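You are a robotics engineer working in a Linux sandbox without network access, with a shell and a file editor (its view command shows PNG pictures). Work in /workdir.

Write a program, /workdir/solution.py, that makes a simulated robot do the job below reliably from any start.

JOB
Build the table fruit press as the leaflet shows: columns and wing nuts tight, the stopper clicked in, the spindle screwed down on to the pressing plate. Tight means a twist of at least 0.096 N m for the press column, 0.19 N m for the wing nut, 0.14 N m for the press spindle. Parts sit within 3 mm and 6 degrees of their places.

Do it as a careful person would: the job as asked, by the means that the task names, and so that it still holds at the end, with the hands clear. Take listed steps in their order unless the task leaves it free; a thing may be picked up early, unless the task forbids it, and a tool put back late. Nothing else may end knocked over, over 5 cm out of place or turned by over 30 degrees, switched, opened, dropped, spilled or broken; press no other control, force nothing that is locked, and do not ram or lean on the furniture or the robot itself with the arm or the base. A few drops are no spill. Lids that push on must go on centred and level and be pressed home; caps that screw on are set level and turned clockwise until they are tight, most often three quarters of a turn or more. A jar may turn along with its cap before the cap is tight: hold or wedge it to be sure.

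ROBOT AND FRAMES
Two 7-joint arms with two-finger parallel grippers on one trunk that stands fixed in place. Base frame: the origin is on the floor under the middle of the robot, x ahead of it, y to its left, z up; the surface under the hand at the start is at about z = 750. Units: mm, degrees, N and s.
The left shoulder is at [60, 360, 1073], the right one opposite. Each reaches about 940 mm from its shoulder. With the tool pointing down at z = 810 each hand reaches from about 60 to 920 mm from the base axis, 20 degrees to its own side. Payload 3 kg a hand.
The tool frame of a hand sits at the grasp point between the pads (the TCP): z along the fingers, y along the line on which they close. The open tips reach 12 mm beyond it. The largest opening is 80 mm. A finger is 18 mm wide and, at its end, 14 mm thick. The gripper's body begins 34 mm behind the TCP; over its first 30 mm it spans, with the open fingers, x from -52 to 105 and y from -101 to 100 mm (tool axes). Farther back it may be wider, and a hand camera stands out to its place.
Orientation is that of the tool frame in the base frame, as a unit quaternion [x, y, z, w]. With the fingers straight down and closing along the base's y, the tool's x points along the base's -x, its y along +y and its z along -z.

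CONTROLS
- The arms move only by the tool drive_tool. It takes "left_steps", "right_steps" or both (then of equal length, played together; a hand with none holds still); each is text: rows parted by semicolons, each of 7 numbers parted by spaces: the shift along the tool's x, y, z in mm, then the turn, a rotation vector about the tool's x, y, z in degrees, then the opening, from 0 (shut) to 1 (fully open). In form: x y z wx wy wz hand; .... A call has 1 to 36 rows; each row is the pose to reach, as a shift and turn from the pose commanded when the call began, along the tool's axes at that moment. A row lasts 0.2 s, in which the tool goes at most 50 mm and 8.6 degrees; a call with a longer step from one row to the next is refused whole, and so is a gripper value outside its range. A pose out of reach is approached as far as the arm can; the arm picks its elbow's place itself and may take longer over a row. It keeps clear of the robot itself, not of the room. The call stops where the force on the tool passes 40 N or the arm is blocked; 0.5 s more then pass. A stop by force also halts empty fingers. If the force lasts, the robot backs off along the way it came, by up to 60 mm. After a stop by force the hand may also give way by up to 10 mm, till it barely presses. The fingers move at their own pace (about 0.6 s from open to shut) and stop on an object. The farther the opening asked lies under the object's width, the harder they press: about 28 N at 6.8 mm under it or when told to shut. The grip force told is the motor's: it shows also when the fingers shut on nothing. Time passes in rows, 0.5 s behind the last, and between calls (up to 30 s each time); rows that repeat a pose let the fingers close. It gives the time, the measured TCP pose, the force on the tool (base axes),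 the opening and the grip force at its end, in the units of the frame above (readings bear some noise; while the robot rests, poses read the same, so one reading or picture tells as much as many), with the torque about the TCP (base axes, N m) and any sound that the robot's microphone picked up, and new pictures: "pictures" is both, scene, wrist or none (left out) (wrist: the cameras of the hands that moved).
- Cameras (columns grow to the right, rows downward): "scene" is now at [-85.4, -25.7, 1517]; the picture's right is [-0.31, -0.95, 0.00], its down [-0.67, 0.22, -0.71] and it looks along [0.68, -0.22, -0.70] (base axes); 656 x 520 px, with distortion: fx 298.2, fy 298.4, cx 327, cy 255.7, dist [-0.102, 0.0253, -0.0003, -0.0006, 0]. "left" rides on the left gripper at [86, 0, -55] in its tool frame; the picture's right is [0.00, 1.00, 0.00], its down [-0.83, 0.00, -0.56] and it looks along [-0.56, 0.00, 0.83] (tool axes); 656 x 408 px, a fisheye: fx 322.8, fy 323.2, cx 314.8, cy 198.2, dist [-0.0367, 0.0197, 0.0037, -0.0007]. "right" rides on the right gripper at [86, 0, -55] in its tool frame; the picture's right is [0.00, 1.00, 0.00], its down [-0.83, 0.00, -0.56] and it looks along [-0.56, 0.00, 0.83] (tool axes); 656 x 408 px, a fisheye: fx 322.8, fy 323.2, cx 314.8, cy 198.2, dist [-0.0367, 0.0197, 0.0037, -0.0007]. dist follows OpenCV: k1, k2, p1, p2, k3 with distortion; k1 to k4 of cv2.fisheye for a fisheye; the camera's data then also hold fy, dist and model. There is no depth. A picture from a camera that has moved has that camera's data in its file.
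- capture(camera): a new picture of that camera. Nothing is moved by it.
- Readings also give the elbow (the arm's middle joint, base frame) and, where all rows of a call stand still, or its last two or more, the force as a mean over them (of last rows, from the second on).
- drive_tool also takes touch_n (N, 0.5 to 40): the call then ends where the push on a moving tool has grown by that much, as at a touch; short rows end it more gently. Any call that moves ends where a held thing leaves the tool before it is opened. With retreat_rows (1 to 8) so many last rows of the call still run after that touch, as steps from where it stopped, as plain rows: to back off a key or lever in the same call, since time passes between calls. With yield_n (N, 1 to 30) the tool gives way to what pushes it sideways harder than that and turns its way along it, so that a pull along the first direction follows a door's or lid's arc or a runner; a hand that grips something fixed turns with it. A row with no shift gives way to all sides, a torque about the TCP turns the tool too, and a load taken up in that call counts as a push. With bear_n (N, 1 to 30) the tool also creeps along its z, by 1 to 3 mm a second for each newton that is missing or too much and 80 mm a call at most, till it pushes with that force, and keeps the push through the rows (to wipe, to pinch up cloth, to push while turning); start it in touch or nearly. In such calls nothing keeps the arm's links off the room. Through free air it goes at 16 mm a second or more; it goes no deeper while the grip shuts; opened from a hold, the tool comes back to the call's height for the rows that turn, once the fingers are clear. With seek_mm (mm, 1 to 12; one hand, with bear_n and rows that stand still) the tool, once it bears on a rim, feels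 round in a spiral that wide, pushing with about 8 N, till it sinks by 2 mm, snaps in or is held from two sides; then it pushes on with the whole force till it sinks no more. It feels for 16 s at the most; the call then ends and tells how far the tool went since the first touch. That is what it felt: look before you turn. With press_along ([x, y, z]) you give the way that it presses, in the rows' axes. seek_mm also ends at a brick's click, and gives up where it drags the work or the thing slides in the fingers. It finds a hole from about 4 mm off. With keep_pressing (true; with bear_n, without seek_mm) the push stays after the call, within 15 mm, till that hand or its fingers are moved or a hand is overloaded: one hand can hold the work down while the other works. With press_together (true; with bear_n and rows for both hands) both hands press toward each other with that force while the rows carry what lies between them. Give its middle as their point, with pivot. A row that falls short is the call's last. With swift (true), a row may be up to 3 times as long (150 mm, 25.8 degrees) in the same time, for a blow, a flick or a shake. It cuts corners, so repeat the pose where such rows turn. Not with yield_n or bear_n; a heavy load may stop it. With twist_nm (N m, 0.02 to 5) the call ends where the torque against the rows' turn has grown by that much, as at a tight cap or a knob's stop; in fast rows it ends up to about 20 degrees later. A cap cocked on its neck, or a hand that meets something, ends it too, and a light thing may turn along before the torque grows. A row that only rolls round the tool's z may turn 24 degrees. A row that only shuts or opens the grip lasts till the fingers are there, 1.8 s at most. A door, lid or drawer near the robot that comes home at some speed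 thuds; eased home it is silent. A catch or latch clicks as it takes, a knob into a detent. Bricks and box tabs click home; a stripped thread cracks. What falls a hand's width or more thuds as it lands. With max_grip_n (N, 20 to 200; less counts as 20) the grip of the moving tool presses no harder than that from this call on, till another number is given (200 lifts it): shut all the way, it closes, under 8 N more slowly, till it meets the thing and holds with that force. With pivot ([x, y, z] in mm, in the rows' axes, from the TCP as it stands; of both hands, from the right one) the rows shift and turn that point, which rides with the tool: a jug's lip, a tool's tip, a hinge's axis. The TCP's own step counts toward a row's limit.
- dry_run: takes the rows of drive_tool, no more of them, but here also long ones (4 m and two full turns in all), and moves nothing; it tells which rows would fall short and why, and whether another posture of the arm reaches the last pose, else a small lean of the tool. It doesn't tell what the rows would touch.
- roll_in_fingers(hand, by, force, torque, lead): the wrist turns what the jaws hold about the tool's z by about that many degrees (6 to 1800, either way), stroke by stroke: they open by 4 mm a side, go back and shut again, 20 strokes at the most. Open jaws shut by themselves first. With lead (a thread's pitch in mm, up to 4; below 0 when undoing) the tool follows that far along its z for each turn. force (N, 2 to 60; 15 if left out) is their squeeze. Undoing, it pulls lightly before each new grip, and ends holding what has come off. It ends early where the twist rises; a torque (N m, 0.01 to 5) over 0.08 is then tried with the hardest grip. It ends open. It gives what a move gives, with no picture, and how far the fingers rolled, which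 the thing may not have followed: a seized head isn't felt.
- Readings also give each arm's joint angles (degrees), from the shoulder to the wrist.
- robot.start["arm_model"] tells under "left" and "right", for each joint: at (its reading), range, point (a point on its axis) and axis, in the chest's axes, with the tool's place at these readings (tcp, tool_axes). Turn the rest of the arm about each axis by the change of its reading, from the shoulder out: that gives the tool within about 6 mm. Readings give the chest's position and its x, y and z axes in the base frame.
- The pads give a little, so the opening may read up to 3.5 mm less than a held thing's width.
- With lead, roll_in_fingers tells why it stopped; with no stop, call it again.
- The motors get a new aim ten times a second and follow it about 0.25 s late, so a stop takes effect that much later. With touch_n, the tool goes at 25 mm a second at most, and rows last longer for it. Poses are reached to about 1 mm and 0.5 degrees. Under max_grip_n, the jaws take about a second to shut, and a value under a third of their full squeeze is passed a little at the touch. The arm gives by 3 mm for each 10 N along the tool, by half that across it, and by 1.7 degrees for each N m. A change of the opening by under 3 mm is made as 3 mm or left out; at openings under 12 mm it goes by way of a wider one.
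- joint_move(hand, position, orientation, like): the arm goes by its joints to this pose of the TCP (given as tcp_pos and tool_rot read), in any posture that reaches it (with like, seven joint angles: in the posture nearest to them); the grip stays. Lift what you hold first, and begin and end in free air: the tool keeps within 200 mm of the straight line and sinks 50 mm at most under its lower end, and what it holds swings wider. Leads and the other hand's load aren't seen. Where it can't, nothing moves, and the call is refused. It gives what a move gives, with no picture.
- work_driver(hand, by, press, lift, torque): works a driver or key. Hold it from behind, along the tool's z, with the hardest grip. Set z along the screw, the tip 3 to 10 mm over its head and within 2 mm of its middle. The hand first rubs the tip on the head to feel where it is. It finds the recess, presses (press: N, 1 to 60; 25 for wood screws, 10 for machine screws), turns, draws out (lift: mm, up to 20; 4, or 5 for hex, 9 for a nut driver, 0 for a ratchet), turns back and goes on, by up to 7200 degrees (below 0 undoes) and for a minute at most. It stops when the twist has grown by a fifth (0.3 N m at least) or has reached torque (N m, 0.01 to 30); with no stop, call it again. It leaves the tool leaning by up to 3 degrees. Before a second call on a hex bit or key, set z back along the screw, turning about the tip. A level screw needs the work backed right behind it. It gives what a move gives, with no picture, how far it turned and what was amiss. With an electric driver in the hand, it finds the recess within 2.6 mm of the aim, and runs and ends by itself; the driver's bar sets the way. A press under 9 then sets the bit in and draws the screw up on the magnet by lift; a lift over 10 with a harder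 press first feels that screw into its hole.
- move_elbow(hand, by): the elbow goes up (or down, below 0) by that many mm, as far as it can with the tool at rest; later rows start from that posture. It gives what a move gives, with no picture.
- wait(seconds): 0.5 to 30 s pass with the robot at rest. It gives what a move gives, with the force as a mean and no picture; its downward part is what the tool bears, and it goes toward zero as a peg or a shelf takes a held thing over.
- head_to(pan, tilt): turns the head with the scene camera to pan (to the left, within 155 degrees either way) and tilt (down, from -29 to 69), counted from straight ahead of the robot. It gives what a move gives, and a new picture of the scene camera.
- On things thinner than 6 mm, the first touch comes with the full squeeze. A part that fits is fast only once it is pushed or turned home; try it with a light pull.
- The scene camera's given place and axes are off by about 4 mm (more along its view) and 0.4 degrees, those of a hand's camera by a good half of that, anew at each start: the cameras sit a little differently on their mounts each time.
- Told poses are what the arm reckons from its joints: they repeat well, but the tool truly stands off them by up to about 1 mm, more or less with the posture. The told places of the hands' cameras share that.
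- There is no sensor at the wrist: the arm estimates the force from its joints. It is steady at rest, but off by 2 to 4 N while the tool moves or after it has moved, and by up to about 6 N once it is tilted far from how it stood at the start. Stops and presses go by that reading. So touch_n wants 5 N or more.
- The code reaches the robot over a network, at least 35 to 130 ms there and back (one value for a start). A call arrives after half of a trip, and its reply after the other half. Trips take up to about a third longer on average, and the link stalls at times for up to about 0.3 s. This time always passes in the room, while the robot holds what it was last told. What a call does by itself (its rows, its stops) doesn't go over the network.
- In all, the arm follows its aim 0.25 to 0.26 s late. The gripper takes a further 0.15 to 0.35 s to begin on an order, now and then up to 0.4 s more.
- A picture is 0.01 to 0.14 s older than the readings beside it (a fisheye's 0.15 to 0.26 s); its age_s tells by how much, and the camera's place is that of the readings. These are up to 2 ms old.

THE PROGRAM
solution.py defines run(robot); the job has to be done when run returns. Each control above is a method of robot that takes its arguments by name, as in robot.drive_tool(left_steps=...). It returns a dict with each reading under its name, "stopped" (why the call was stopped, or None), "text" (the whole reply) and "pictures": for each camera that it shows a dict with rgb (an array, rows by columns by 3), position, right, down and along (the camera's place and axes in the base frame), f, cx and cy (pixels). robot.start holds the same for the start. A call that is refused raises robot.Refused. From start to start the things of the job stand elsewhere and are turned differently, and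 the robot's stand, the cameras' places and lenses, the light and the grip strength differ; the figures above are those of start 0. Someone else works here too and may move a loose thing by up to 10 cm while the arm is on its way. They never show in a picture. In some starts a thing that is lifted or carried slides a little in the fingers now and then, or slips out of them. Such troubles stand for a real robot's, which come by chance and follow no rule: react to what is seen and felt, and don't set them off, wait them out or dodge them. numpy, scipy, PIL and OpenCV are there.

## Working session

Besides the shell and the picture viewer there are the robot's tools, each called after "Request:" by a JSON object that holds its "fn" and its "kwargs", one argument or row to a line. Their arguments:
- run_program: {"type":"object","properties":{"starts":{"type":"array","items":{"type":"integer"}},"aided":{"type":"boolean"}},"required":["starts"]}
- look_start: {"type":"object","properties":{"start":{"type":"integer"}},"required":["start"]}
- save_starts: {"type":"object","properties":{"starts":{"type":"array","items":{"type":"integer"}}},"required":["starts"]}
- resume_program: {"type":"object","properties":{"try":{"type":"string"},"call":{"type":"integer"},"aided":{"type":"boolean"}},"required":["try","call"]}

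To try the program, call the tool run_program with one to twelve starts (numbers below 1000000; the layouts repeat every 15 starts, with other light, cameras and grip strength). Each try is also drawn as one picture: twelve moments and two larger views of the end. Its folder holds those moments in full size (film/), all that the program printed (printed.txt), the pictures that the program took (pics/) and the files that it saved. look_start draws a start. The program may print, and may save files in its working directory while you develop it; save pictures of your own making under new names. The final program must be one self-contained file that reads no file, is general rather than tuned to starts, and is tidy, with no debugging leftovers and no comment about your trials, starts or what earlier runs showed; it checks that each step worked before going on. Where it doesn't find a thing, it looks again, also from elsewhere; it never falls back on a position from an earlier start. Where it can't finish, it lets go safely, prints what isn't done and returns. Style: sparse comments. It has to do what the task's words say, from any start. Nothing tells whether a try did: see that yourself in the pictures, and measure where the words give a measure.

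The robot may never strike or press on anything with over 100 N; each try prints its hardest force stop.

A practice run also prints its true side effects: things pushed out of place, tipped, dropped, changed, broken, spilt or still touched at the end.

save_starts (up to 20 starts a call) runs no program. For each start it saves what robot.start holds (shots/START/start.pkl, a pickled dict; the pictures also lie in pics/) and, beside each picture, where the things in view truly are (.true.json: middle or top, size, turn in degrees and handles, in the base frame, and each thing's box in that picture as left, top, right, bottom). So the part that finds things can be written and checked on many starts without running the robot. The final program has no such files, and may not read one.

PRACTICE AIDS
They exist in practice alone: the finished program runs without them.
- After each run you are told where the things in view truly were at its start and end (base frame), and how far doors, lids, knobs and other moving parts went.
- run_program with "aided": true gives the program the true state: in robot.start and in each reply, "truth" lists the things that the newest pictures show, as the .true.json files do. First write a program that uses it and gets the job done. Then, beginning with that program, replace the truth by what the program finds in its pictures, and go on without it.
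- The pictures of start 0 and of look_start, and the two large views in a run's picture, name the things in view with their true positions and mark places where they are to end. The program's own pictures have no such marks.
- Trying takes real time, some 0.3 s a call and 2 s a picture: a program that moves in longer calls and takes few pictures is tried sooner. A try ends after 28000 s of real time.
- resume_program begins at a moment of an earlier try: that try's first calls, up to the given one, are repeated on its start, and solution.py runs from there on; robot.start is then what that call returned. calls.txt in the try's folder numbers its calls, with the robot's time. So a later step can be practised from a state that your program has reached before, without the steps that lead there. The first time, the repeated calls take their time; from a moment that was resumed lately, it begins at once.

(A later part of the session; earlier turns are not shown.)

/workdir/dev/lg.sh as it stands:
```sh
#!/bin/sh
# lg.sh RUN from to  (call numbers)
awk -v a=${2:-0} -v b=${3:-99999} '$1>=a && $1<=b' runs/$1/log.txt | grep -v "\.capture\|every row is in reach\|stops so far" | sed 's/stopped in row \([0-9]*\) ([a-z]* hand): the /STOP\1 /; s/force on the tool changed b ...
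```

```bash
cd /workdir && awk '$2>=425 && $2<=1100' runs/041_start635/log.txt | grep -v "^ *[0-9]* *[0-9.]*   \." | cut -c1-190 | head -120
```

```text
 261  425.8 EV48 see_load SLAT 0.09 [ 689.3 -190.3  811.3] t0.3 y36 d[-0.  0.  0.] r[0. 0. 0.] | est-true [ 0.3 -1.1 -0.5] tilt 1
 261  425.8 EV49 fit:refit BASE 0.00 [ 730.  -160.2  761.2] t0.0 y-0 d[-0.1  0.1  0. ] r[ 0. -0. -0.] 
 261  425.8 > enter
 263  428.7 < enter True left 0.4
 265  431.4 > confirm slat
 266  431.4 EV50 inspect SLAT 0.42 [ 689.6 -189.5  786.1] t0.3 y35 d[0.1 0.  0.8] r[ 0.  -0.3 -0.9] | est-true [0.4 0.5 0.3] tilt 0
 266  431.4 < confirm True 
 266  431.4 real 787 cpu 165 MB 235
 266  431.4 > advance slat
 266  431.4 > make_ready slat
 266  431.4 > plan slat
 267  431.4 LEG left c1.1  [707.5 165.5 849.2] L15 Y-90 -> seat[ 713.9 -112.8  869.1] L15 Y-162 grip[ 0.  -0.8 83.9] w8.4 short3
 267  431.4 > pick slat
 270  434.6 EV51 fit:pick SLAT 0.00 [708.3 165.9 765.3] t0.5 y-1 d[ 0.7 -0.4  0. ] r[ 0.1 -0.5 -0.9] | est-true [-0.1 -0.2 -0.5] tilt 0
 270  434.6 still True
 274  439.7 > put
 276  441.7 PRINT slat: it left the fingers
 278  444.5 > advance slat
 278  444.5 > make_ready slat
 278  444.5 > find slat
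 284  449.0 EV52 close_in SLAT 0.49 [651.6 166.3 844.8] t137.9 y-4  | est-true [-2.   0.4  4.4] tilt 43
 290  469.6 EV53 close_in SLAT 0.44 [651.3 166.1 845. ] t138.1 y-4  | est-true [-2.5  0.1  4.5] tilt 43
 290  469.6 > plan slat
 290  469.6 > clear_round slat
 290  469.6 > set_aside slat
 290  469.6 > make_ready slat
 290  469.6 > plan slat
 290  469.6 PRINT slat: the slat can not be moved
 292  476.5 > advance slat
 292  476.5 > make_ready slat
 292  476.5 > find slat
 298  480.6 EV54 close_in SLAT 0.41 [710.4 166.2 778.8] t42.9 y-3  | est-true [-0.4  0.3  0.7] tilt 43
 298  480.6 > plan slat
 298  480.6 > clear_round slat
 298  480.6 > set_aside slat
 298  480.6 > make_ready slat
 298  480.6 > plan slat
 298  480.6 PRINT slat: the slat can not be moved
 300  503.9 > advance slat
 300  503.9 > make_ready slat
 300  503.9 > plan slat
 300  503.9 > clear_round slat
 300  503.9 > set_aside slat
 300  503.9 > make_ready slat
 300  503.9 > find slat
 306  509.5 EV55 close_in SLAT 0.40 [709.4 166.1 778.4] t42.4 y-3  | est-true [-1.1  0.2  0.6] tilt 43
 306  509.5 > plan slat
 306  509.5 PRINT slat: the slat can not be moved
 308  529.0 > advance slat
 308  529.0 > make_ready slat
 308  529.0 > find slat
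 314  533.1 EV56 close_in SLAT 0.21 [626.9 242.6 769.3] t92.4 y-128  | est-true [-12.9  76.9 -41.5] tilt 43
 320  553.0 EV57 close_in SLAT 0.16 [632.8 242.3 765.6] t90.0 y145  | est-true [ -6.9  75.8 -43.4] tilt 43
 360  614.6 EV58 find SLAT 0.27 [1027.6 -277.1  767.1] t95.3 y79  
 360  614.6 EV59 close_in SLAT 0.00 None  
 360  614.6 EV60 close_in SLAT 0.00 None  
 360  614.6 EV61 close_in SLAT 0.00 None  
 366  631.8 EV62 close_in SLAT 0.20 [617.  242.2 765.6] t90.0 y-108  | est-true [ 10.3  77.2 -43.4] tilt 5
 372  651.0 EV63 close_in SLAT 0.18 [604.9 264.1 754. ] t84.2 y-23  | est-true [ -2.   98.8 -50.7] tilt 5
 412  711.0 EV64 find SLAT 0.33 [ 912.8 -229.5  765.7] t87.4 y139  
 422  740.4 EV65 close_in SLAT 0.34 [ 911.7 -172.4  772.9] t94.7 y-125  
 428  761.4 EV66 close_in SLAT 0.21 [ 911.9 -212.1  769.7] t91.3 y-176  
 428  761.4 PRINT slat: it is not to be found
 430  786.2 > advance slat
 430  786.2 > make_ready slat
 430  786.2 > find slat
 436  791.5 EV67 close_in SLAT 0.33 [653.2 165.4 767.5] t4.6 y136  | est-true [ 0.9 -0.9  0.6] tilt 5
 442  807.9 EV68 close_in SLAT 0.49 [653.  165.7 766.3] t5.2 y-179  | est-true [ 0.2 -0.4 -0.6] tilt 5
 442  807.9 > plan slat
 442  807.9 > clear_round slat
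 442  807.9 > set_aside slat
 442  807.9 > make_ready slat
 442  807.9 > find slat
 448  814.3 EV69 close_in SLAT 0.51 [710.6 165.6 778.2] t42.7 y1  | est-true [-0.  -0.3  0.2] tilt 43
 448  814.3 > plan slat
 451  820.1 LEG left c22.9 R [666.8 165.9 831.6] L17 Y0 -> spot[582.2 295.3 771.8] L18 Y0 grip[ 4.  0. 69.] w22.6 short2
 451  820.1 > pick slat
 454  823.8 EV70 fit:pick SLAT 0.00 [710.6 165.6 778.2] t42.7 y1 d[-0.   0.1 -0. ] r[ 0.  -0.   0.1] | est-true [-0.1 -0.3  0.2] tilt 43
 454  823.8 still True
 458  831.6 > put
 461  835.1 EV71 see_load SLAT 0.09 [649.3 295.9 763.8] t78.1 y1 d[-0.  0.  0.] r[-0.  0. -0.] | est-true [-0.1 -0.2  0.5] tilt 78
 461  835.1 > enter
 463  838.2 < enter True left -7.1
 465  840.8 real 1261 cpu 384 MB 334
 465  840.8 > advance slat
 465  840.8 > make_ready slat
 465  840.8 > plan slat
 466  840.8 LEG left c1.0  [707.6 119.5 849.2] L15 Y-90 -> seat[ 713.9 -112.8  869.1] L15 Y-162 grip[ 0.  -0.8 83.9] w8.4 short3
 466  840.8 > pick slat
 469  844.0 EV72 fit:pick SLAT 0.00 [707.2 120.4 765.3] t0.6 y-0 d[-0.3  0.1 -0. ] r[ 0.5  0.3 -0.3] | est-true [-0.6  0.  -0.5] tilt 0
 469  844.0 still True
 473  849.0 > put
 476  853.1 EV73 see_load SLAT 0.09 [ 714.6 -113.   811.6] t0.2 y-72 d[0. 0. 0.] r[ 0. -0.  0.] | est-true [-1.5  0.2 -1.2] tilt 1
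 476  853.1 EV74 fit:refit BASE 0.00 [ 728.6 -160.2  761.2] t0.0 y-0 d[-1.5  0.1  0. ] r[ 0.  -0.   0.1] 
 476  853.1 > enter
 479  856.8 < enter True left 0.1
 481  859.6 > confirm slat
 482  859.6 EV75 inspect SLAT 0.38 [ 713.1 -112.7  785.9] t0.2 y-71 d[ 0.  -0.1  0.6] r[ 0.1 -0.1  0.6] | est-true [-1.   0.2  0.1] tilt 0
 482  859.6 < confirm True 
 482  859.6 real 1282 cpu 385 MB 334
 482  859.6 > advance slat
 482  859.6 > make_ready slat
 482  859.6 > plan slat
 485  864.2 LEG right c0.7  [651.6 120.3 846.3] L0 Y90 -> seat[ 688.1 -130.8  866.2] L0 Y54 grip[ 0.  0. 81.] w8.4 short0
 485  864.2 > pick slat
 488  868.9 EV76 fit:pick SLAT 0.00 [651.4 120.7 765.3] t0.2 y0 d[-0.2  0.4  0. ] r[-0.2  0.1  0.3] | est-true [-0.6  0.8 -0.5] tilt 0
 488  868.9 still True
 492  873.9 > put
 495  877.4 EV77 see_load SLAT 0.09 [ 687.6 -130.7  881. ] t0.2 y-36 d[-0.  0.  0.] r[ 0. -0.  0.] | est-true [0.4 0.3 2.2] tilt 0
 495  877.4 EV78 fit:refit BASE 0.00 [ 729.2 -161.2  761.2] t0.0 y0 d[-0.9 -1.   0. ] r[-0.  -0.   0.5] 
 498  880.2 EV79 see_load SLAT 0.09 [ 689.2 -131.1  810.7] t0.2 y-35 d[-0.  0.  0.] r[ 0.  0. -0.] | est-true [0.  0.9 1.9] tilt 0
 498  880.2 EV80 fit:refit BASE 0.00 [ 730.5 -161.2  761.2] t0.0 y0 d[ 0.4 -0.9  0. ] r[ 0.  -0.   0.4] 
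 498  880.2 > enter
 501  884.1 < enter True left 2.8
 503  887.0 > confirm slat
 504  887.0 EV81 inspect SLAT 0.19 [ 689.6 -131.9  786.4] t0.3 y-39 d[-0.2  0.2  1.1] r[-0.3 -0.1 -3.3] | est-true [ 0.6 -0.6  0.6] tilt 0
 504  887.0 < confirm True 
 504  887.0 real 1310 cpu 385 MB 334
 504  887.0 > advance slat
 504  887.0 > make_ready slat
```

```bash
cd /workdir && W=220 sh dev/lg.sh 041_start640 60 90
```

```text
 60 83.8 EV12 close_in STOPPER 0.41 [481.3 -447.2 757 ] t86.0 y-159 | est-true [0.9 -0.5 0.4] tilt 85
 60 83.8 lens [(array([-3.5, 0.2, 2.1]), array([0.1, -0.1, 0 ])), (array([-1.1, 0.1, 1.2]), array([-0.1, 0.4, -0.1]))]
 60 83.8 real 218 cpu 45 MB 207
 60 83.8 > make_room
 60 83.8 > mount
 60 83.8 > advance stopper
 60 83.8 > make_ready stopper
 60 83.8 > find stopper
 62 95.9 .r travel/go n3 [487.3 -452.6 869.1] L0 Y120 g80.0 F [-2 0 0] T-0.17 q [33, 5, -44, 149, 8, 27, -138] 
 65 98.5 .r travel/go n8 [448.4 -436.3 868.3] L0 Y15 g80.0 F [-1 1 0] T-0.14 q [35, -2, -47, 157, -4, 24, -23] 
 66 98.5 EV13 close_in STOPPER 0.39 [481.2 -446.9 757 ] t86.0 y-159 | est-true [0.9 -0.2 0.4] tilt 85
 66 98.5 > plan stopper
 68 101.6 .r park/go n9 [379.6 -539.6 1099.5] L0 Y0 g80.0 F [-2 1 1] T-0.18 q [13, -42, -36, 145, -24, 72, -7] 
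 69 101.6 LEG left c9.7 [464.2 -413.2 770.7] L36 Y-73 -> seat[549.9 -65.4 818.9] L53 Y-156 grip[-4.6 10.4 38.5] w17.5 short9
 69 101.6 > pick stopper
 71 108.2 .l travel/go n22 [448.2 -398.8 798.1] L36 Y-73 g29.8 F [0 1 2] T0.02 q [-94, -74, 146, 62, 39, 17, -23] 
 72 108.2 EV14 fit:pick STOPPER 0.00 [481.2 -446.9 757 ] t86.0 y-159 d[0 0 0] r[0 0 0] | est-true [0.9 -0.2 0.4] tilt 85
 72 108.2 still True
 73 109.3 .l pick/lower_round n1 [452.7 -402.7 789.7] L36 Y-73 g29.8 F [-1 1 1] T-0.13 q [-95, -77, 146, 58, 38, 18, -22] 
 74 111.4 .l lower_round/feel n6 [461.9 -412.9 770.2] L36 Y-73 g29.8 F [-2 -1 1] T0.01 q [-99, -84, 144, 47, 37, 22, -18] STOP6 force on the tool passed its limit at 40 N (the readings are from after the 
 75 112.2 .l pick/lower_round n1 [461.8 -412.8 770.2] L36 Y-73 g29.8 F [-2 0 0] T-0.02 q [-99, -84, 144, 47, 37, 22, -18] 
 76 113.7 .l pick/shut n2 [461.7 -412.6 771 ] L36 Y-73 g16.0 F [-2 0 -0] T-0.16 q [-99, -84, 144, 47, 37, 22, -18] 
 77 114.7 .l transfer/pick n2 [461.2 -411.4 794.8] L36 Y-73 g16.0 F [-2 0 -1] T-0.30 q [-97, -79, 145, 52, 38, 21, -20] 
 77 114.7 > put
 79 118.9 .l travel/go n17 [545.8 -65.2 850.6] L52 Y-156 g16.0 F [-1 2 0] T0.02 q [-75, -59, 120, 114, -11, 23, -81] 
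 80 118.9 EV15 see_load STOPPER 0.09 [558.8 -60 812.3] t0.1 y90 d[0 0 -0] r[0 0 0] | est-true [1.9 0.9 1.5] tilt 2
 80 118.9 EV16 fit:refit BASE 0.00 [630.7 -59.8 761.9] t0.0 y0 d[-0.6 0.8 0 ] r[0 0 0.1] 
 81 120.0 .l transfer/put n1 [545.8 -65.1 850.6] L52 Y-156 g16.0 F [-1 2 0] T0.04 q [-75, -59, 120, 114, -11, 23, -81] 
 82 121.2 .l transfer/put n3 [546.3 -64.4 834.4] L52 Y-156 g16.0 F [0 3 1] T0.17 q [-76, -61, 121, 114, -11, 22, -80] 
 83 121.2 EV17 see_load STOPPER 0.09 [559.3 -59.2 796.1] t0.1 y90 d[0 0 -0] r[0 0 0] | est-true [2.4 0.7 1.3] tilt 2
 83 121.2 EV18 fit:refit BASE 0.00 [630.4 -59.8 761.9] t0.0 y0 d[-0.8 0.8 0 ] r[0 0 0] 
 83 121.2 > enter
 84 122.3 .l enter/align n1 [546.1 -64.3 827.4] L52 Y-156 g16.0 F [1 3 2] T0.07 q [-76, -61, 122, 113, -10, 22, -79] 
 85 123.2 .l enter/align n1 [546.2 -65.5 827.4] L52 Y-156 g16.0 F [1 4 2] T-0.11 q [-76, -61, 122, 113, -10, 22, -79] 
 86 124.4 .l enter/feel n5 [546.2 -65.3 825.8] L52 Y-156 g16.2 F [0 2 2] T0.15 q [-76, -62, 122, 113, -10, 22, -79] STOP3 touch
 87 125.3 .l enter/align n1 [546.2 -65.5 827.9] L52 Y-156 g16.2 F [1 2 0] T0.16 q [-76, -61, 122, 113, -10, 22, -79] 
 88 126.6 .l enter/feel n6 [545.9 -65 825.8] L52 Y-156 g16.2 F [0 2 1] T0.10 q [-76, -62, 122, 113, -10, 22, -79] STOP3 touch
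 89 127.4 .l enter/align n1 [547 -64.3 827.8] L52 Y-156 g16.2 F [-1 2 -0] T-0.03 q [-76, -61, 122, 113, -11, 22, -79] 
 90 128.3 .l enter/align n1 [546.9 -65.3 827.6] L52 Y-156 g16.2 F [0 2 0] T0.05 q [-76, -61, 122, 113, -11, 22, -79] 
```

```bash
cd /workdir && awk '$2>=887 && $2<=1710' runs/041_start635/log.txt | grep "PRINT\|LEG\|close_in\| find \|still F" | cut -c1-170 | head -70; sed -n '/^def locate/,/^def [a-z_]*(/p' dev/sol.py
```

```text
 505  887.0 LEG right c0.9  [707.6  74.3 846.3] L0 Y90 -> seat[ 780.5 -160.9  866.2] L0 Y90 grip[ 0.  0. 81.] w8.4 short0
 529  918.3 LEG right c0.3  [651.6  74.3 846.3] L0 Y90 -> seat[ 769.8 -131.   866.2] L0 Y126 grip[ 0.  0. 81.] w8.4 short0
 551  943.8 LEG left c2.3  [707.6  29.8 845.9] L30 Y-90 -> seat[ 712.2 -208.2  865.8] L30 Y-18 grip[ 0.   1.5 80.6] w8.4 short0
 572  969.6 LEG right c1.3  [651.6  29.1 849.2] L15 Y90 -> seat[ 770.8 -188.8  869.1] L15 Y54 grip[ 0.   0.8 83.9] w8.4 short3
 590  991.4 > find slat
 598 1000.9 EV105 close_in SLAT 0.50 [650.7 294.3 752.7] t85.2 y-42  | est-true [0.6 0.8 2.2] tilt 90
 601 1005.3 LEG right c10.8 R [573.3 296.4 767.5] L33 Y-3 -> stand[643.2  74.3 843.6] L52 Y180 grip[ 8.4  0.  78.3] w22.6 short6
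 604 1010.8 still False
 604 1010.8 PRINT slat: it is no longer where it was
 606 1013.3 > find slat
 614 1023.5 EV107 close_in SLAT 0.66 [650.2 294.4 753.6] t90.0 y-128  | est-true [-0.1 -0.7 -0.4] tilt 90
 617 1029.0 LEG right c13.5 R [571.6 294.3 764.1] L60 Y180 -> stand[641.1  28.3 843.9] L30 Y0 grip[10.5  0.  78.6] w22.6 short9
 635 1055.8 LEG right c0.9  [652.7  26.7 846.2] L8 Y90 -> seat[ 744.6 -113.5  866.2] L7 Y162 grip[ 0.   0.4 81. ] w8.4 short0
 653 1075.9 > find slat
 661 1088.6 EV117 close_in SLAT 0.30 [657.1 168.1 778.8] t0.0 y4  | est-true [ 5.1  2.1 13.1] tilt 0
 669 1112.8 EV118 close_in SLAT 0.21 [652.4 165.8 778.8] t0.0 y2  | est-true [ 0.4 -0.2 13.1] tilt 0
 709 1170.5 EV119 find SLAT 0.31 [651.7 166.  778.8] t0.0 y178  | est-true [-0.3 -0.  13.1] tilt 0
 717 1197.0 EV120 close_in SLAT 0.34 [642.2 244.5 765.7] t89.1 y-81  | est-true [ 32.4  78.5 -41.6] tilt 0
 723 1222.6 EV121 close_in SLAT 0.26 [641.2 244.3 767.4] t90.7 y-93  | est-true [ 31.5  78.1 -41.1] tilt 0
 729 1256.6 EV122 close_in SLAT 0.23 [651.9 165.8 778.8] t0.0 y180  | est-true [-0.1 -0.2 13.1] tilt 0
 735 1276.6 EV123 close_in SLAT 0.26 [651.9 165.9 778.8] t0.0 y0  | est-true [-0.1 -0.1 13.1] tilt 0
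 738 1307.6 LEG right c1.6  [651.9 165.5 859.8] L8 Y90 -> seat[ 745.  -208.5  866.2] L7 Y198 grip[ 0.  -0.4 81. ] w8.4 short0
 763 1335.7 > find hoop
 771 1346.3 EV134 close_in HOOP 0.52 [826.6 233.8 761.4] t0.1 y51  | est-true [-0.4  0.8 -0.1] tilt 0
 772 1346.3 LEG left c0.4  [782.7 178.8 777.4] L7 Y-129 -> seat[ 658.8 -160.9  870.2] L8 Y-180 grip[-70.4   0.   16. ] w13.6 short0
 788 1367.9 > find plate
 796 1380.0 EV139 close_in PLATE 0.57 [ 910.7 -512.4  761.2] t0.0 y1  | est-true [-0.3 -0.4 -0.5] tilt 0
 797 1380.0 LEG right c1.6  [ 909.6 -512.1  848. ] L23 Y166 -> seat[ 729.2 -159.   872. ] L22 Y75 grip[ 1.1  0.  86.8] w27.8 short0
 806 1389.0 PRINT plate: it left the fingers
 808 1391.8 > find plate
 814 1396.2 EV141 close_in PLATE 0.54 [ 915.3 -517.3  762. ] t1.1 y-4  | est-true [-0.7 -1.4  0.2] tilt 0
 820 1401.7 EV142 close_in PLATE 0.50 [ 915.1 -517.2  761.7] t0.7 y6  | est-true [-0.4 -1.1 -0.1] tilt 0
 821 1401.7 LEG right c1.9  [ 913.1 -516.8  848.4] L23 Y171 -> seat[ 729.2 -159.   872. ] L22 Y75 grip[ 1.1  0.  86.8] w27.8 short0
 840 1425.1 LEG right c13.8  [ 878.7 -232.   791.1] L11 Y91 -> spot[ 782.6 -468.5  781.1] L8 Y60 grip[  0.  -72.4  20. ] w30.0 short4
 854 1443.5 > find bar
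 860 1447.5 EV151 close_in BAR 0.50 [ 818.1 -406.4  761.2] t0.0 y-30  | est-true [ 0.1 -0.4 -0.8] tilt 0
 861 1447.5 LEG right c0.3  [ 817.9 -406.7  777.2] L7 Y60 -> seat[ 729.3 -161.6  910.2] L8 Y90 grip[ 0.  -0.4 16. ] w30.0 short0
 876 1466.1 > find nut
 882 1472.0 EV156 close_in NUT 0.33 [ 602.6 -482.1  761.5] t1.8 y154  
 883 1472.0 LEG right c0.2  [ 602.3 -482.4  775.2] L2 Y-26 -> seat[729.7 -56.5 932.6] L0 Y75 grip[ 0.   0.  13.7] w16.1 short0
 942 1608.4 > find nut
 948 1614.0 EV161 close_in NUT 0.29 [ 821.2 -537.1  774. ] t124.0 y-27  
 954 1633.9 EV162 close_in NUT 0.34 [ 821.7 -538.2  774. ] t124.0 y-29  
 955 1633.9 LEG right c15.6 R [ 814.6 -550.9  776.6] L57 Y-119 -> spot[ 814.7 -553.   780.2] L34 Y60 grip[ 0.  10.2 10.6] w38.4 short9
 966 1653.7 PRINT nut: it left the fingers
 968 1656.5 > find nut
 974 1661.3 EV164 close_in NUT 0.34 [ 829.9 -534.6  774. ] t124.0 y-66  
 975 1661.3 LEG right c18.6 R [ 817.4 -540.1  777.4] L34 Y-156 -> spot[ 600.9 -655.4  767.4] L56 Y30 grip[ 0.  10.5  9.5] w38.4 short9
 991 1691.0 > find nut
 997 1696.0 EV167 close_in NUT 0.45 [ 602.  -654.6  749.2] t0.0 y123  
 998 1696.0 LEG right c0.2  [ 602.  -654.6  762.9] L0 Y-57 -> seat[ 729.6 -266.7  932.6] L0 Y15 grip[ 0.   0.  13.7] w16.1 short0
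1002 1700.1 PRINT time cap
def locate(kind, views, things, near=None, hints=()):
    """How well the views show a part that is not among the things, and in which pose."""
    for view in views:
        view.explain(things)
    shape, best = kind.shape, (0, None)
    ground = Relief([thing for thing in things if not isinstance(thing, Part) or thing.done])
    for hint in hints:
        sunk = ground.rise(carry(hint, shape.points), -2)
        if abs(sunk) > 3:
            best = best_of([best, settle(kind, hint, views, things, (1.5, 1.5, 1, 2, 2, 4))])
        if sunk <= 3:
            best = best_of([best, polish(kind, hint, views, things, ground)])
    peaks = oddities(views, things, ground, shape, near)
    likeliest = [] if near is None else peaks[:2] + sorted(peaks[2:], key=lambda at: norm(at - near))[:1]
    for at, odd in [(at, False) for at in peaks] + [(at, True) for at in likeliest]:
        if best[0] > kind.least + 0.09:
            break
        sharp = sorted((view for view in views if view.shows(at + 8 * Z)), key=lambda view: norm(view.eye - at))[:4]
        for score, pose in guesses(shape, at, attitudes(kind, at, ground, odd), sharp, ground)[:3]:
            if score > 0.5 * kind.least and best[0] < kind.least + 0.15:
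                best = best_of([best, polish(kind, pose, sharp, things, ground)])
    rivals = wedged(kind, best[1], things) if best[0] > 0 and near is not None else []
    return best_of([best] + [settle(kind, pose, views, things, (1.5, 1.5, 1.5, 2, 2, 3), False) for pose in rivals])


# ---------------------------------------------------------------- planning

Grasp = collections.namedtuple('Grasp', 'pose opening width short cost rough')
Goal = collections.namedtuple('Goal', 'host local depth cost')
Leg = collections.namedtuple('Leg', 'cost arm grasp source goal')
BACK = frame(-35 * Z)


def skin(low, high, step):
```

```bash
cd /workdir && sed -n '95,291p' src/35_world.py; cat dev/ev.py
```

```text
         thread=Thread(13, 1400, 0.18, 0.45, 180, 32, 22), least=0.28))}


# ---------------------------------------------------------------- the table top

@functools.lru_cache(48)
def footprint(shape, pose_bytes):
    """The top of a shape, in tenths of a millimetre, as pieces of a height map."""
    pose, patches = np.frombuffer(pose_bytes).reshape(4, 4), []
    for points, planes in zip(shape.pieces, shape.planes @ inverse(pose)):
        cells = carry(pose, points)[:, :2] - Relief.CORNER
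        low = np.clip(cells.min(0) - 5, 0, Relief.SIZE).astype(int)
        high = np.clip(cells.max(0) + 6, 0, Relief.SIZE).astype(int)
        x, y = (np.arange(low[k], high[k], dtype=np.float32) + Relief.CORNER[k] for k in (0, 1))
        top, bottom = np.inf, -np.inf
        for a, b, c, d in np.unique(planes, axis=0).tolist():
            level = -(a * x[:, None] + b * y + d) / (c if abs(c) > 1e-4 else 1e-4)
            top, bottom = (np.minimum(top, level), bottom) if c > -1e-4 else (top, np.maximum(bottom, level))
        patches.append((np.s_[low[0]:high[0], low[1]:high[1]], np.where(top >= bottom, 10 * top + 0.5, 0).astype(np.int16)))
    return patches


class Relief:
    """A height map of things, which can be read with the things widened or narrowed."""
    CORNER, SIZE = (370, -920), (830, 1640)

    def __init__(self, things):
        self.maps = {0: np.zeros(self.SIZE, np.int16)}
        for thing in things:
            for cells, top in footprint(thing.shape, thing.pose.tobytes()):
                np.maximum(self.maps[0][cells], top, out=self.maps[0][cells])

    def height(self, points, widen=0):
        if widen not in self.maps:
            form = cv2.MORPH_ELLIPSE if abs(widen) < 10 else cv2.MORPH_RECT
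            kernel = cv2.getStructuringElement(form, (2 * abs(widen) + 1,) * 2)
            self.maps[widen] = (cv2.dilate if widen > 0 else cv2.erode)(self.maps[0], kernel)
        x, y = (np.clip(points[..., k] - (self.CORNER[k] - 0.5), 0, self.SIZE[k] - 1).astype(np.int32) for k in (0, 1))
        return self.maps[widen].take(x * self.SIZE[1] + y) * np.float32(0.1)

    def rise(self, points, widen=0):
        """How far the points have to rise to be clear."""
        return (self.height(points, widen) - points[..., 2]).max(-1)


def oddness(views, table, skipped, points):
    """How thickly unexplained edges lie about each point, in the views that show it against the table."""
    levels = [np.full(len(points), np.nan)]
    for view in views:
        uv, distance = view.project(points), norm(points - view.eye, axis=1)
        bare = view.cover(table, 0) & ~view.hidden & ~view.cover(skipped, 2)
        shown = view.inside(uv, 12) & bare[view.cell(uv)] & (distance < 480)
        dense = cv2.GaussianBlur((view.strange & bare).astype(np.float32), (0, 0), 9)
        levels.append(np.where(shown, np.minimum(dense[view.cell(uv)], 0.1), np.nan))
    count = np.isfinite(levels).sum(0)
    return (np.nansum(np.sqrt(levels), 0) / (count + 0.5)) ** 2


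def attitudes(kind, at, ground, odd):
    """How a part may be turned that rests near a point; if `odd`, when it leans on something."""
    if odd:
        return [turn(Z, yaw) @ turn(X, lean) @ turn(Z, roll) for yaw in range(0, 360, 15) for lean in range(18, 163, 18)
                for roll in range(0, 1 if kind.rounded else 180, 45)]
    radius, leans = kind.shape.radius, [LEVEL]
    around = np.array([heading(a) for a in range(0, 360, 30)])
    slope = np.clip(ground.height(at + 0.8 * radius * around), at[2] - 14, at[2] + 14) @ around
    if norm(slope) > 8:
        leans += [turn(unit(np.cross(slope, Z)), share * np.degrees(12 / radius)) for share in (0.4, 0.8, 1.2)]
    return [lean @ turn(Z, yaw) @ rest for rest, period in kind.rests for lean in leans for yaw in range(0, max(period, 1), 12)]


def guesses(shape, at, rots, views, ground):
    """For each attitude, the likeliest pose near a point with the shape on the ground; the best first."""
    step = 1.2 + shape.radius / 17
    shifts, found = grid(*[step * np.arange(-7, 8)] * 2), []
    for rot in rots:
        pose = frame(at - rot @ shape.middle, rot)
        points = carry(pose, shape.points[::len(shape.points) // 80 + 1])
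        rise = ground.rise(points + shifts[:, None], -3)
        scores = sweep(shape, moved(pose, np.median(rise) * Z), shifts + np.outer(rise - np.median(rise), Z), views, 0.7 * step)
        best = scores.argmax()
        found.append((scores[best], moved(pose, shifts[best] + rise[best] * Z)))
    return sorted(found, key=lambda guess: -guess[0])


def anneal(shape, pose, views, ground):
    """The likeliest pose near this one with the shape on the ground, leaning or not, by a shrinking cloud of tries."""
    chance, scatter = np.random.default_rng(0), np.diag([4.0, 4, 1, 11, 11, 8]) ** 2
    for blur in np.geomspace(2 + shape.radius / 30, 0.5, 16):
        changes, middle = chance.multivariate_normal(np.zeros(6), scatter, 400), carry(pose, shape.middle)
        rise = ground.rise(displaced(carry(pose, shape.points[::len(shape.points) // 250 + 1]), changes, middle), -1)
        changes[:, 2] += rise - np.clip(rise, -2, 1.5)
        best = changes[np.argsort(-sweep(shape, pose, changes, views, blur, 200))[:40]]
        scatter = (scatter + best.T @ best / len(best)) / 2
        pose = frame(middle) @ nudge(best.mean(0)) @ frame(-middle) @ pose
    return pose


def nearest_rest(kind, rest, down):
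    """A way to rest, spun about the part's axis to come nearest to how it rests now."""
    return max((rest @ turn(Z, a) for a in range(0, 360, 3 if kind.rounded else 180)), key=lambda rot: -rot[2] @ down)


def rested(kind, pose, ground):
    """The nearest pose in which a part lies on level ground."""
    down = downward(pose)
    rest = max((nearest_rest(kind, rest, down) for rest, _ in kind.rests), key=lambda rot: -rot[2] @ down)
    pose = spun(pose, between(-rest[2], down), 1, kind.shape.middle)
    return moved(pose, ground.rise(carry(pose, kind.shape.points), -2) * Z)


def settle(kind, pose, views, things, spread, rough=True):
    """Fits a part. Gives the agreement and the pose."""
    shape = kind.shape
    pivot = frame(carry(pose, shape.middle), turn(Z, bearing(pose[:3, 2])))
    if rough:
        pose = fit(shape, pose, views, things, spread, pivot, (7, 5, 4, 3))
        if not kind.rounded and tilt(pose) < 30:
            pose = slide(shape, [spun(pose, Z, a) for a in range(0, 180, 5)], np.zeros((1, 3)), views, 1.2)
    pose = fit(shape, pose, views, things, spread, pivot, (4, 3, 2, 2) if rough else (2, 2))
    taken = any(norm(carry(pose, shape.middle) - thing.middle) < 9 for thing in things if thing.shape is shape)
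    return 0 if taken else agreement(shape, pose, views, things), pose


def propped(shape, pose, things):
    """Whether a shape touches something that stands above the ground under it."""
    points = carry(pose, shape.points)
    heights = Relief(things).height(points, 2)
    return ((heights > points[:, 2] - 1.5) & (heights > heights.min() + 2)).any()


def polish(kind, pose, views, things, ground):
    """Fits a part as lying level and, in doubt, as leaning."""
    shape = kind.shape
    best = settle(kind, rested(kind, pose, ground), views, things, (4, 4, 0.01, 4 if shape is SPINDLE else 0.01, 0.01, 10))
    if best[0] < kind.least + 0.05 or shape is SPINDLE or np.ptp(ground.height(carry(best[1], shape.points))) > 1:
        for start in (pose, best[1]):
            score, found = settle(kind, anneal(shape, start, views, ground), views, things, (2, 2, 2, 3, 3, 3), False)
            price = 0.01 if shape is SPINDLE else 0.04 if propped(shape, found, things) else 0.15
            best = best_of([best, (score - price, found)])
    score, pose = best
    rise = ground.rise(carry(pose, shape.points), -2)
    return score * (ground.height(carry(pose, shape.middle)) > 0), moved(pose, rise * Z) if abs(rise) < 2.5 else pose


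def wedged(kind, pose, things):
    """The poses in which a part, with its head where it is, points into a hole near its foot."""
    head = carry(pose, kind.grips[0].point)
    mouths = [carry(thing.pose @ local, depth * Z) for thing in things
              for local, depth in {BASE: kind.seats, BOARD: kind.stands}.get(thing.shape, ())]
    leans = [between(pose[:3, 2], head - mouth) for mouth in mouths if norm(mouth - pose[:3, 3]) < 40]
    return [frame(head, turn(lean, 1)) @ frame(-head) @ pose for lean in leans if 3 < norm(lean) < 40]


def oddities(views, things, ground, shape, near):
    """The places where unexplained edges lie thickest, on all the table or near a point."""
    points = grid(np.arange(380, 1150, 5), np.arange(-890, 690, 5))
    points[:, 2] = ground.height(points, 6)
    points = points[(points[:, 2] > 0) & (Relief([t for t in things if t.shape is LEAFLET]).height(points, 12) == 0)]
    if near is not None:
        points = points[norm((points - near)[:, :2], axis=1) < 160]
    skipped = [thing for thing in things if isinstance(thing, Part) and (near is None or not thing.done)]
    heat, found = oddness(views, [thing for thing in things if thing.shape is TABLE], skipped, points + 8 * Z), []
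    while len(found) < 14 and heat.max(initial=0) > 0.004:
        at = points[heat.argmax()]
        for _ in range(3):
            close = norm((points - at)[:, :2], axis=1) < 1.2 * shape.radius
            at = heat[close] ** 2 @ points[close] / (heat[close] ** 2).sum()
        heat[heat.argmax()] = 0
        heat[norm((points - at)[:, :2], axis=1) < 8 + 0.6 * shape.radius] = 0
        found.append(np.r_[at[:2], ground.height(at)])
    return found


def locate(kind, views, things, near=None, hints=()):
    """How well the views show a part that is not among the things, and in which pose."""
    for view in views:
        view.explain(things)
    shape, best = kind.shape, (0, None)
    ground = Relief([thing for thing in things if not isinstance(thing, Part) or thing.done])
    for hint in hints:
        sunk = ground.rise(carry(hint, shape.points), -2)
        if abs(sunk) > 3:
            best = best_of([best, settle(kind, hint, views, things, (1.5, 1.5, 1, 2, 2, 4))])
        if sunk <= 3:
            best = best_of([best, polish(kind, hint, views, things, ground)])
    peaks = oddities(views, things, ground, shape, near)
    likeliest = [] if near is None else peaks[:2] + sorted(peaks[2:], key=lambda at: norm(at - near))[:1]
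    for at, odd in [(at, False) for at in peaks] + [(at, True) for at in likeliest]:
        if best[0] > kind.least + 0.09:
            break
        sharp = sorted((view for view in views if view.shows(at + 8 * Z)), key=lambda view: norm(view.eye - at))[:4]
        for score, pose in guesses(shape, at, attitudes(kind, at, ground, odd), sharp, ground)[:3]:
            if score > 0.5 * kind.least and best[0] < kind.least + 0.15:
                best = best_of([best, polish(kind, pose, sharp, things, ground)])
    rivals = wedged(kind, best[1], things) if best[0] > 0 and near is not None else []
    return best_of([best] + [settle(kind, pose, views, things, (1.5, 1.5, 1.5, 2, 2, 3), False) for pose in rivals])
"""python3 dev/ev.py RUN EV[:r] ...  -> /tmp/ev.png ; red = start pose, cyan = result"""
import sys,pickle,re,os
sys.path.insert(0,'/workdir/dev')
from dl import *
def folder(r): return glob.glob('/workdir/runs/%s'%r)[0]
def pics(r):
    d=folder(r); caps=[int(l.split()[0]) for l in open(d+'/log.txt') if ' .capture ' in l or ' head_to' in l]
    fs=sorted(f for f in glob.glob(d+'/pics/*.png') if not os.path.basename(f).startswith('000_'))
    fs.sort(key=lambda f:int(os.path.basename(f).split('_')[0]))
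    return dict(zip(caps,fs))
def events(r): return pickle.load(open(folder(r)+'/events.pkl','rb'))
def unpack(r,k):
    e=events(r)[k]; P=pics(r); views=[]
    for i,(n,side,pose,gap) in enumerate(e['views']):
        if side=='scene': continue
        v=View(camlib.load(P[n]),np.eye(4),gap)
        if 'told' in e: v.warped(e['told'][i]@inverse(v.told))
        v.pose=pose; v.n=n; views.append(v)
    return e,getattr(sol,e['shape']),views,[Thing(getattr(sol,s),p) for s,p in e['things']]
def tile(v,shape,poses,things,at,r,size=330):
    rp=r*323/norm(at-v.eye); s=size/2/rp; o=v.project(np.array(at,float))-rp
    im=cv2.warpAffine(np.float32(v.rgb),np.float32([[s,0,-o[0]*s],[0,s,-o[1]*s]]),(size,size),flags=cv2.INTER_CUBIC)
    im=np.ascontiguousarray((255*np.clip(im/255,0,1)**.8).astype(np.uint8))
    for pose,col in poses:
        if pose is None: continue
        b=v.blockers(things,carry(pose,shape.middle),shape.radius)
        Pp,T,L=v.outline(shape,pose,b)
        for p,q in zip(v.project(Pp-T*.4),v.project(Pp+T*.4)):
            cv2.line(im,tuple(((p-o)*s*16).astype(int)),tuple(((q-o)*s*16).astype(int)),col,1,cv2.LINE_AA,4)
    return im
def save(ims,cols=4,f='/tmp/ev.png'):
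    h=max(i.shape[0] for i in ims); w=max(i.shape[1] for i in ims); rows=-(-len(ims)//cols); out=np.zeros((rows*h,min(cols,len(ims))*w,3),np.uint8)
    for k,i in enumerate(ims): out[k//cols*h:k//cols*h+i.shape[0],k%cols*w:k%cols*w+i.shape[1]]=i
    cv2.imwrite(f,out[...,::-1])
if __name__=='__main__':
    ims=[]; run=None
    for a in sys.argv[1:]:
        if '_' in a: run=a; continue
        k,*r=a.split(':'); e,shape,views,things=unpack(run,int(k)); p=e['p1'] if e['p1'] is not None else e['p0']
        at=carry(p,shape.middle)
        for v in sorted([v for v in views if v.inside(v.project(at))],key=lambda v:norm(v.eye-at))[:int(r[1]) if len(r)>1 else 3]:
            im=tile(v,shape,[(e['p0'],(255,0,0)),(e['p1'],(0,255,255))],things,at,float(r[0]) if r and r[0] else shape.radius*1.3+14)
            cv2.putText(im,'%s EV%s n%d %.2f'%(run[-7:],k,v.n,e['score']),(3,14),0,.45,(0,255,0),1); ims.append(im)
    save(ims)
```

```bash
cd /workdir && grep -n "^def stands" -A14 src/40_plan.py; grep -n "^def places" -A16 src/40_plan.py; sed -n '1,95p' src/35_world.py
```

```text
188:def stands(kind, board, things):
189-    """Goals at those stands that no part is in the way of."""
190-    loose = Relief([thing for thing in things if isinstance(thing, Part)])
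191-    return [goal for goal in places(kind, board, kind.stands, things)
192-            if not loose.height(carry(board.pose @ goal.local, kind.shape.points[::7]), 5).any()]
193-
194-
195-def spots(kind, rest, board, relief, near):
196-    """Goals on bare, flat ground."""
197-    shape, found = kind.shape, []
198-    cloud = np.concatenate([scale * (shape.points[::len(shape.points) // 70 + 1] - shape.middle) for scale in (1, 0.6, 0.2)])
199-    centres = grid(np.arange(-122, 160, 35), np.arange(-490, 491, 35))
200-    for yaw in range(0, 360, 30):
201-        rot = turn(Z, yaw) @ rest
202-        points = carry(board.pose, centres[:, None] + cloud @ rot.T)
181:def places(kind, host, holes, others):
182-    """Goals at those of the seats or stands that are empty."""
183-    step = 15 if kind.rounded or kind.thread else 180
184-    return [Goal(host, spun(local, Z, a), depth, 0) for local, depth in holes for a in range(0, 360, step)
185-            if all(norm((host.pose @ local - thing.pose)[:3, 3]) > 15 for thing in others if thing.shape is kind.shape)]
186-
187-
188-def stands(kind, board, things):
189-    """Goals at those stands that no part is in the way of."""
190-    loose = Relief([thing for thing in things if isinstance(thing, Part)])
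191-    return [goal for goal in places(kind, board, kind.stands, things)
192-            if not loose.height(carry(board.pose @ goal.local, kind.shape.points[::7]), 5).any()]
193-
194-
195-def spots(kind, rest, board, relief, near):
196-    """Goals on bare, flat ground."""
197-    shape, found = kind.shape, []


# ---------------------------------------------------------------- the kit

MOST_LEAN = 63


class Grip:
    """Where the middle of the pads meets a part. With no `axis` they may close from any side of it.

    A `rough` grip serves only to lay the part down elsewhere. Where the axis slopes by less than `level` degrees,
    the pads close level instead. The fingers may lean by `lean` degrees.
    """

    def __init__(self, point, axis, width, cost=0.0, rough=False, level=0, lean=MOST_LEAN):
        self.point, self.axis, self.width = np.array(point, float), axis, width
        self.cost, self.rough, self.level, self.lean = cost, rough, level, lean


class Thread:
    """How far a part sinks and turns till it is tight, and the way of the fingers between strokes.

    `loose` is the twist that the wrist may read while the part runs freely; a stroke stops at `limit`.
    """

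    def __init__(self, travel, degrees, loose, limit, stroke, opening, lift=0):
        self.travel, self.degrees, self.loose, self.limit = travel, degrees, loose, limit
        self.stroke, self.opening, self.lift = stroke, opening, lift

    def sunk(self, turned):
        return self.travel * min(1, turned / self.degrees)


class Kind:
    """A kind of part.

    `rests` are the ways in which it can lie, each with the turn after which it looks the same. `seats` are its
    places on the base and `stands` those on the board, each with the depth by which it enters them.
    """

    def __init__(self, name, shape, rests, grips, seats, stands=(), rounded=False, thread=None, least=0.24):
        self.name, self.shape, self.rests, self.grips = name, shape, rests, grips
        self.seats, self.stands, self.rounded, self.thread, self.least = seats, stands, rounded, thread, least
        self.travel = thread.travel if thread else 0


class Part(Thing):
    """A part; its pose is None while it is held or lost. `hints` are poses in which it may have been left."""

    def __init__(self, kind, pose=None):
        super().__init__(kind.shape, pose)
        self.kind, self.in_stand = kind, pose is not None
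        self.seat, self.proof, self.fast, self.done, self.tries = None, 0, False, False, 0
        self.last_seen, self.doubted, self.hints, self.views = None, np.zeros(3), [], []


LEVEL = np.eye(3)
PINS = [frame((x, y, 0)) for x, y in ((-15, -190), (50, -190), (-90, -270), (-90, -340))]
RISERS = frame((150, 0, 10))
KINDS = {kind.name: kind for kind in (
    Kind('stopper', STOPPER, [(turn(X, 86), 360), (turn(X, 180), 0)],
         [Grip((0, 0, 31.5), None, 17.5), Grip((0, 0, 34), None, 17.5, 0.4), Grip((0, 0, 36), None, 17.5, 1.2),
          Grip((0, 0, 24), None, 17, 1, rough=True), Grip((0, 0, 13), None, 15.4, 1, rough=True),
          Grip((0, 0, 19.2), Z, 38.4, 2, rough=True)],
         seats=[(frame((-71, 0, 18.5)), 5.8)], stands=[(frame((-90, -190, 5.3)), 7)], rounded=True),
    Kind('column', COLUMN, [(LEVEL, 0), (SIDEWAYS, 360)],
         [Grip((0, 0, 94), None, 15.7), Grip((0, 0, 75), None, 15.7, rough=True)],
         seats=[(frame((0, y, 40)), 9.5) for y in (-105, 105)], stands=[(pin, 8) for pin in PINS],
         rounded=True, thread=Thread(4, 1050, 0.06, 0.25, 270, 25), least=0.18),
    Kind('slat', SLAT, [(turn(Y, 90), 180), (SIDEWAYS, 180), (LEVEL, 180)],
         [Grip((0, 0, 78), X, 8.4)] + [Grip((0, 0, z), axis, width, (92 - z) / 20, rough=True)
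                                       for z in (76, 66, 44) for axis, width in ((X, 8.4), (Y, 22.6))]
         + [Grip((0, y, 79), X, 8.4, 3, rough=True, lean=40) for y in (-4.5, 4.5)],
         seats=[(moved(pocket, 24 * Z), 16) for pocket in POCKETS], stands=[(slot, 13.5) for slot in SLOTS], least=0.34),
    Kind('hoop', HOOP, [(LEVEL, 180)],
         [Grip((x, 0, 13), Y, 13.6) for x in (-70, 70)]
         + [Grip(53 * heading(a) + 13 * Z, heading(a), 15.5, 2, rough=True) for a in (45, 90, 135, 225, 270, 315)],
         seats=[(frame((0, 0, 93)), 16)], least=0.3),
    Kind('plate', PLATE, [(LEVEL, 0), (turn(X, 107), 360)],
         [Grip((0, 0, 84), None, 27.8), Grip((0, 0, 90), None, 27.8, 0.5), Grip((0, 0, 55), None, 27.8, 1, rough=True)],
         seats=[(frame((0, 0, 24)), 16)], rounded=True, least=0.3),
    Kind('bar', BAR, [(LEVEL, 180), (turn(Y, 90), 360)],
         [Grip((0, 0, 13), X, 30), Grip((0, 25, 9), Z, 18, 2, rough=True)]
         + [Grip((0, y, 13), X, 30, abs(y) / 30, rough=abs(y) > 80) for y in (-100, -72, 72, 100)],
         seats=[(frame((0, 0, 133)), 30)], least=0.4),
    Kind('nut', NUT, [(LEVEL, 180), (turn(X, 124), 360), *[(SIDEWAYS @ turn(Z, a), 360) for a in (-19, 19)]],
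         [Grip((0, 0, 10.7), Y, 16.1), Grip((0, 0, 14.5), X, 38.4, 1, rough=True, level=11)]
         + [Grip((x, 0, 11), turn(Y, -1.3 * x) @ X, 27.5, rough=True, level=30, lean=10) for x in (-5.5, 5.5)]
         + [Grip((x, 0, 17), Y, 3.5, 3, rough=True) for x in (-18.5, 18.5)],
         seats=[(frame((0, y, 157.7)), 5.3) for y in (-105, 105)], thread=Thread(6.7, 2190, 0.22, 0.45, 180, 51)),
    Kind('spindle', SPINDLE, [(turn(X, 86), 360), (turn(X, 180), 180)],
         [Grip((0, 0, 72), Y, 19.5)] + [Grip((0, 0, z), None, 11.5, (44 - z) / 9, rough=True) for z in (44, 38, 28, 18)]
         + [Grip((x, 0, 71.7), axis, 9.6, 3, rough=True) for x in (-28, 28) for axis in (Y, Z)],
         seats=[(frame((0, 0, 136)), 19)], stands=[(frame((-15, -305, 2)), 24)],
         thread=Thread(13, 1400, 0.18, 0.45, 180, 32, 22), least=0.28))}
```

```bash
cd /workdir && python3 dev/ev.py 041_start635 56:90:2 67:90:2 117:70:2 118:70:2 && grep -n "^def slide" -B1 -A16 src/30_vision.py && grep -n "^def fit" -A50 src/30_vision.py && cat dev/dl.py | head -30
```

```text
290-
291:def slide(shape, poses, shifts, views, blur):
292-    """The best of the poses, at the best of the shifts."""
293-    scores = np.array([sweep(shape, pose, shifts, views, blur, 250) for pose in poses])
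294-    pose, shift = np.unravel_index(scores.argmax(), scores.shape)
295-    return moved(poses[pose], shifts[shift])
296-
297-
298-def slid(shape, pose, pads, view, things, sinks, price):
299-    """Where a held part is now. It counts as sunk, shifted or swung only if that explains the view better by a price."""
300-    steepness, side = view.steepness(), unit(np.cross(pads[:3, 1], Z))
301-    down = np.cross(pads[:3, 1], side)
302-    blockers, found = view.blockers(things, carry(pose, shape.middle), shape.radius + 15), []
303-    for angle in (0, *np.arange(3, 31, 1.5), *-np.arange(3, 31, 1.5)):
304-        swung = spun(pads, Y, angle) @ inverse(pads) @ pose
305-        points, directions, lengths = view.outline(shape, swung, blockers, 400)
306-        uv, normals, scale = view.across(points, directions)
307-        telling = np.hypot(*[dot(view.project(points + way) - uv, normals) for way in (side, down)])
205:def fit(shape, pose, views, things, spread, pivot=None, reaches=(6, 4, 3, 2, 2), lens_spread=None, most=300):
206-    """Moves a shape till its edges lie on those in the pictures.
207-
208-    `spread` is how far it may be off, in mm and degrees about the axes of `pivot`. With `lens_spread`
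209-    the views' common mounting error is found along with it.
210-    """
211-    pivot = frame(carry(pose, shape.middle)) if pivot is None else pivot
212-    prior = 1 / np.maximum(np.r_[spread, np.zeros(6) if lens_spread is None else lens_spread], 1e-4) ** 2
213-    blockers = [view.blockers(things, carry(pose, shape.middle), shape.radius + 5) for view in views]
214-    change = np.zeros(12)
215-    if lens_spread is not None:
216-        lens = inverse(views[0].told) @ views[0].pose
217-        change[6:] = [*lens[:3, 3], *rotvec(lens[:3, :3])]
218-    found = pose
219-    for reach in reaches:
220-        slopes, offsets, weights = [np.zeros((0, 12))], [[]], [[]]
221-        outlines = [(view, 1, view.outline(shape, found, planes, most)) for view, planes in zip(views, blockers)]
222-        if lens_spread is not None:
223-            outlines += [(view, 0, view.outline(PAD, view.told @ inverse(LENS) @ finger))
224-                         for view in views for finger in fingers(view.gap)]
225-        for view, free, (points, directions, lengths) in outlines:
226-            if not len(points):
227-                continue
228-            uv, normals, scale = view.across(points, directions)
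229-            offset, clear = view.trace(uv, normals, reach)
230-            pull = np.stack([((view.project(points + 0.1 * axis) - uv) * normals).sum(1) * 10 for axis in np.eye(3)], 1)
231-            parts = []
232-            for sign, about in ((free, pivot @ frame(change[:3])), (-1, view.pose)):
233-                parts += [sign * pull @ about[:3, :3],
234-                          sign * np.radians(np.cross(points - about[:3, 3], pull)) @ about[:3, :3]]
235-            slopes.append(np.hstack(parts))
236-            offsets.append(offset)
237-            weights.append(clear * np.minimum(lengths * scale / 5, 1) * (1 if free else 10))
238-        slopes, offsets, weights = map(np.concatenate, (slopes, offsets, weights))
239-        step = np.zeros(12)
240-        for _ in range(5):
241-            trust = weights / (1 + ((offsets - slopes @ step) / (0.3 * reach)) ** 2) ** 2
242-            step = np.linalg.solve(slopes.T * trust @ slopes + np.diag(prior), slopes.T * trust @ offsets - prior * change)
243-        change += step
244-        found = pivot @ nudge(change[:6]) @ inverse(pivot) @ pose
245-        if lens_spread is not None:
246-            for view in views:
247-                view.pose = view.told @ nudge(change[6:])
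248-    return found
249-
250-
251-def agreement(shape, pose, views, things):
252-    """The share of a shape's visible edges that the pictures confirm."""
253-    good = shown = 0
254-    for view in views:
255-        blockers = view.blockers(things, carry(pose, shape.middle), shape.radius)
import sys; sys.path.insert(0,'/workdir/dev')
from sol import *
import sol
import camlib, glob, json, time
from camlib import sheet
np.set_printoptions(suppress=True,precision=2,linewidth=200)
def V(f,corr=None,gap=79.9):
    if not f.startswith('/'): 
        r,n=f.split(':'); f=glob.glob('/workdir/runs/%s/pics/%s_*.png'%(r,n))[0]
    d=camlib.load(f)
    if corr is None: corr=nudge(np.array(camlib.CAL0['left' if 'left' in f else 'right']))
    v=View(d,corr,gap); v.f=f; return v
def draw(v,things,at=None,r=60,size=400,occl=True,gamma=.8,others=[]):
    if at is None: s=size/408; o=np.zeros(2); W,H=int(656*s),size
    else:
        rp=r*323/norm(at-v.eye); s=size/2/rp; o=v.project(np.array(at,float))-rp; W=H=size
    im=cv2.warpAffine(np.float32(v.rgb),np.float32([[s,0,-o[0]*s],[0,s,-o[1]*s]]),(W,H),flags=cv2.INTER_CUBIC)
    im=np.ascontiguousarray((255*np.clip(im/255,0,1)**gamma).astype(np.uint8))
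    for t in things:
        b=v.blockers([x for x in things+others if x is not t],t.middle,t.shape.radius) if occl else None
        P,T,L=v.outline(t.shape,t.pose,b)
        for p,q in zip(v.project(P-T*.35),v.project(P+T*.35)):
            cv2.line(im,tuple(((p-o)*s*16).astype(int)),tuple(((q-o)*s*16).astype(int)),(0,255,255),1,cv2.LINE_AA,4)
    return im
C0=frame((630,-210,762))
```

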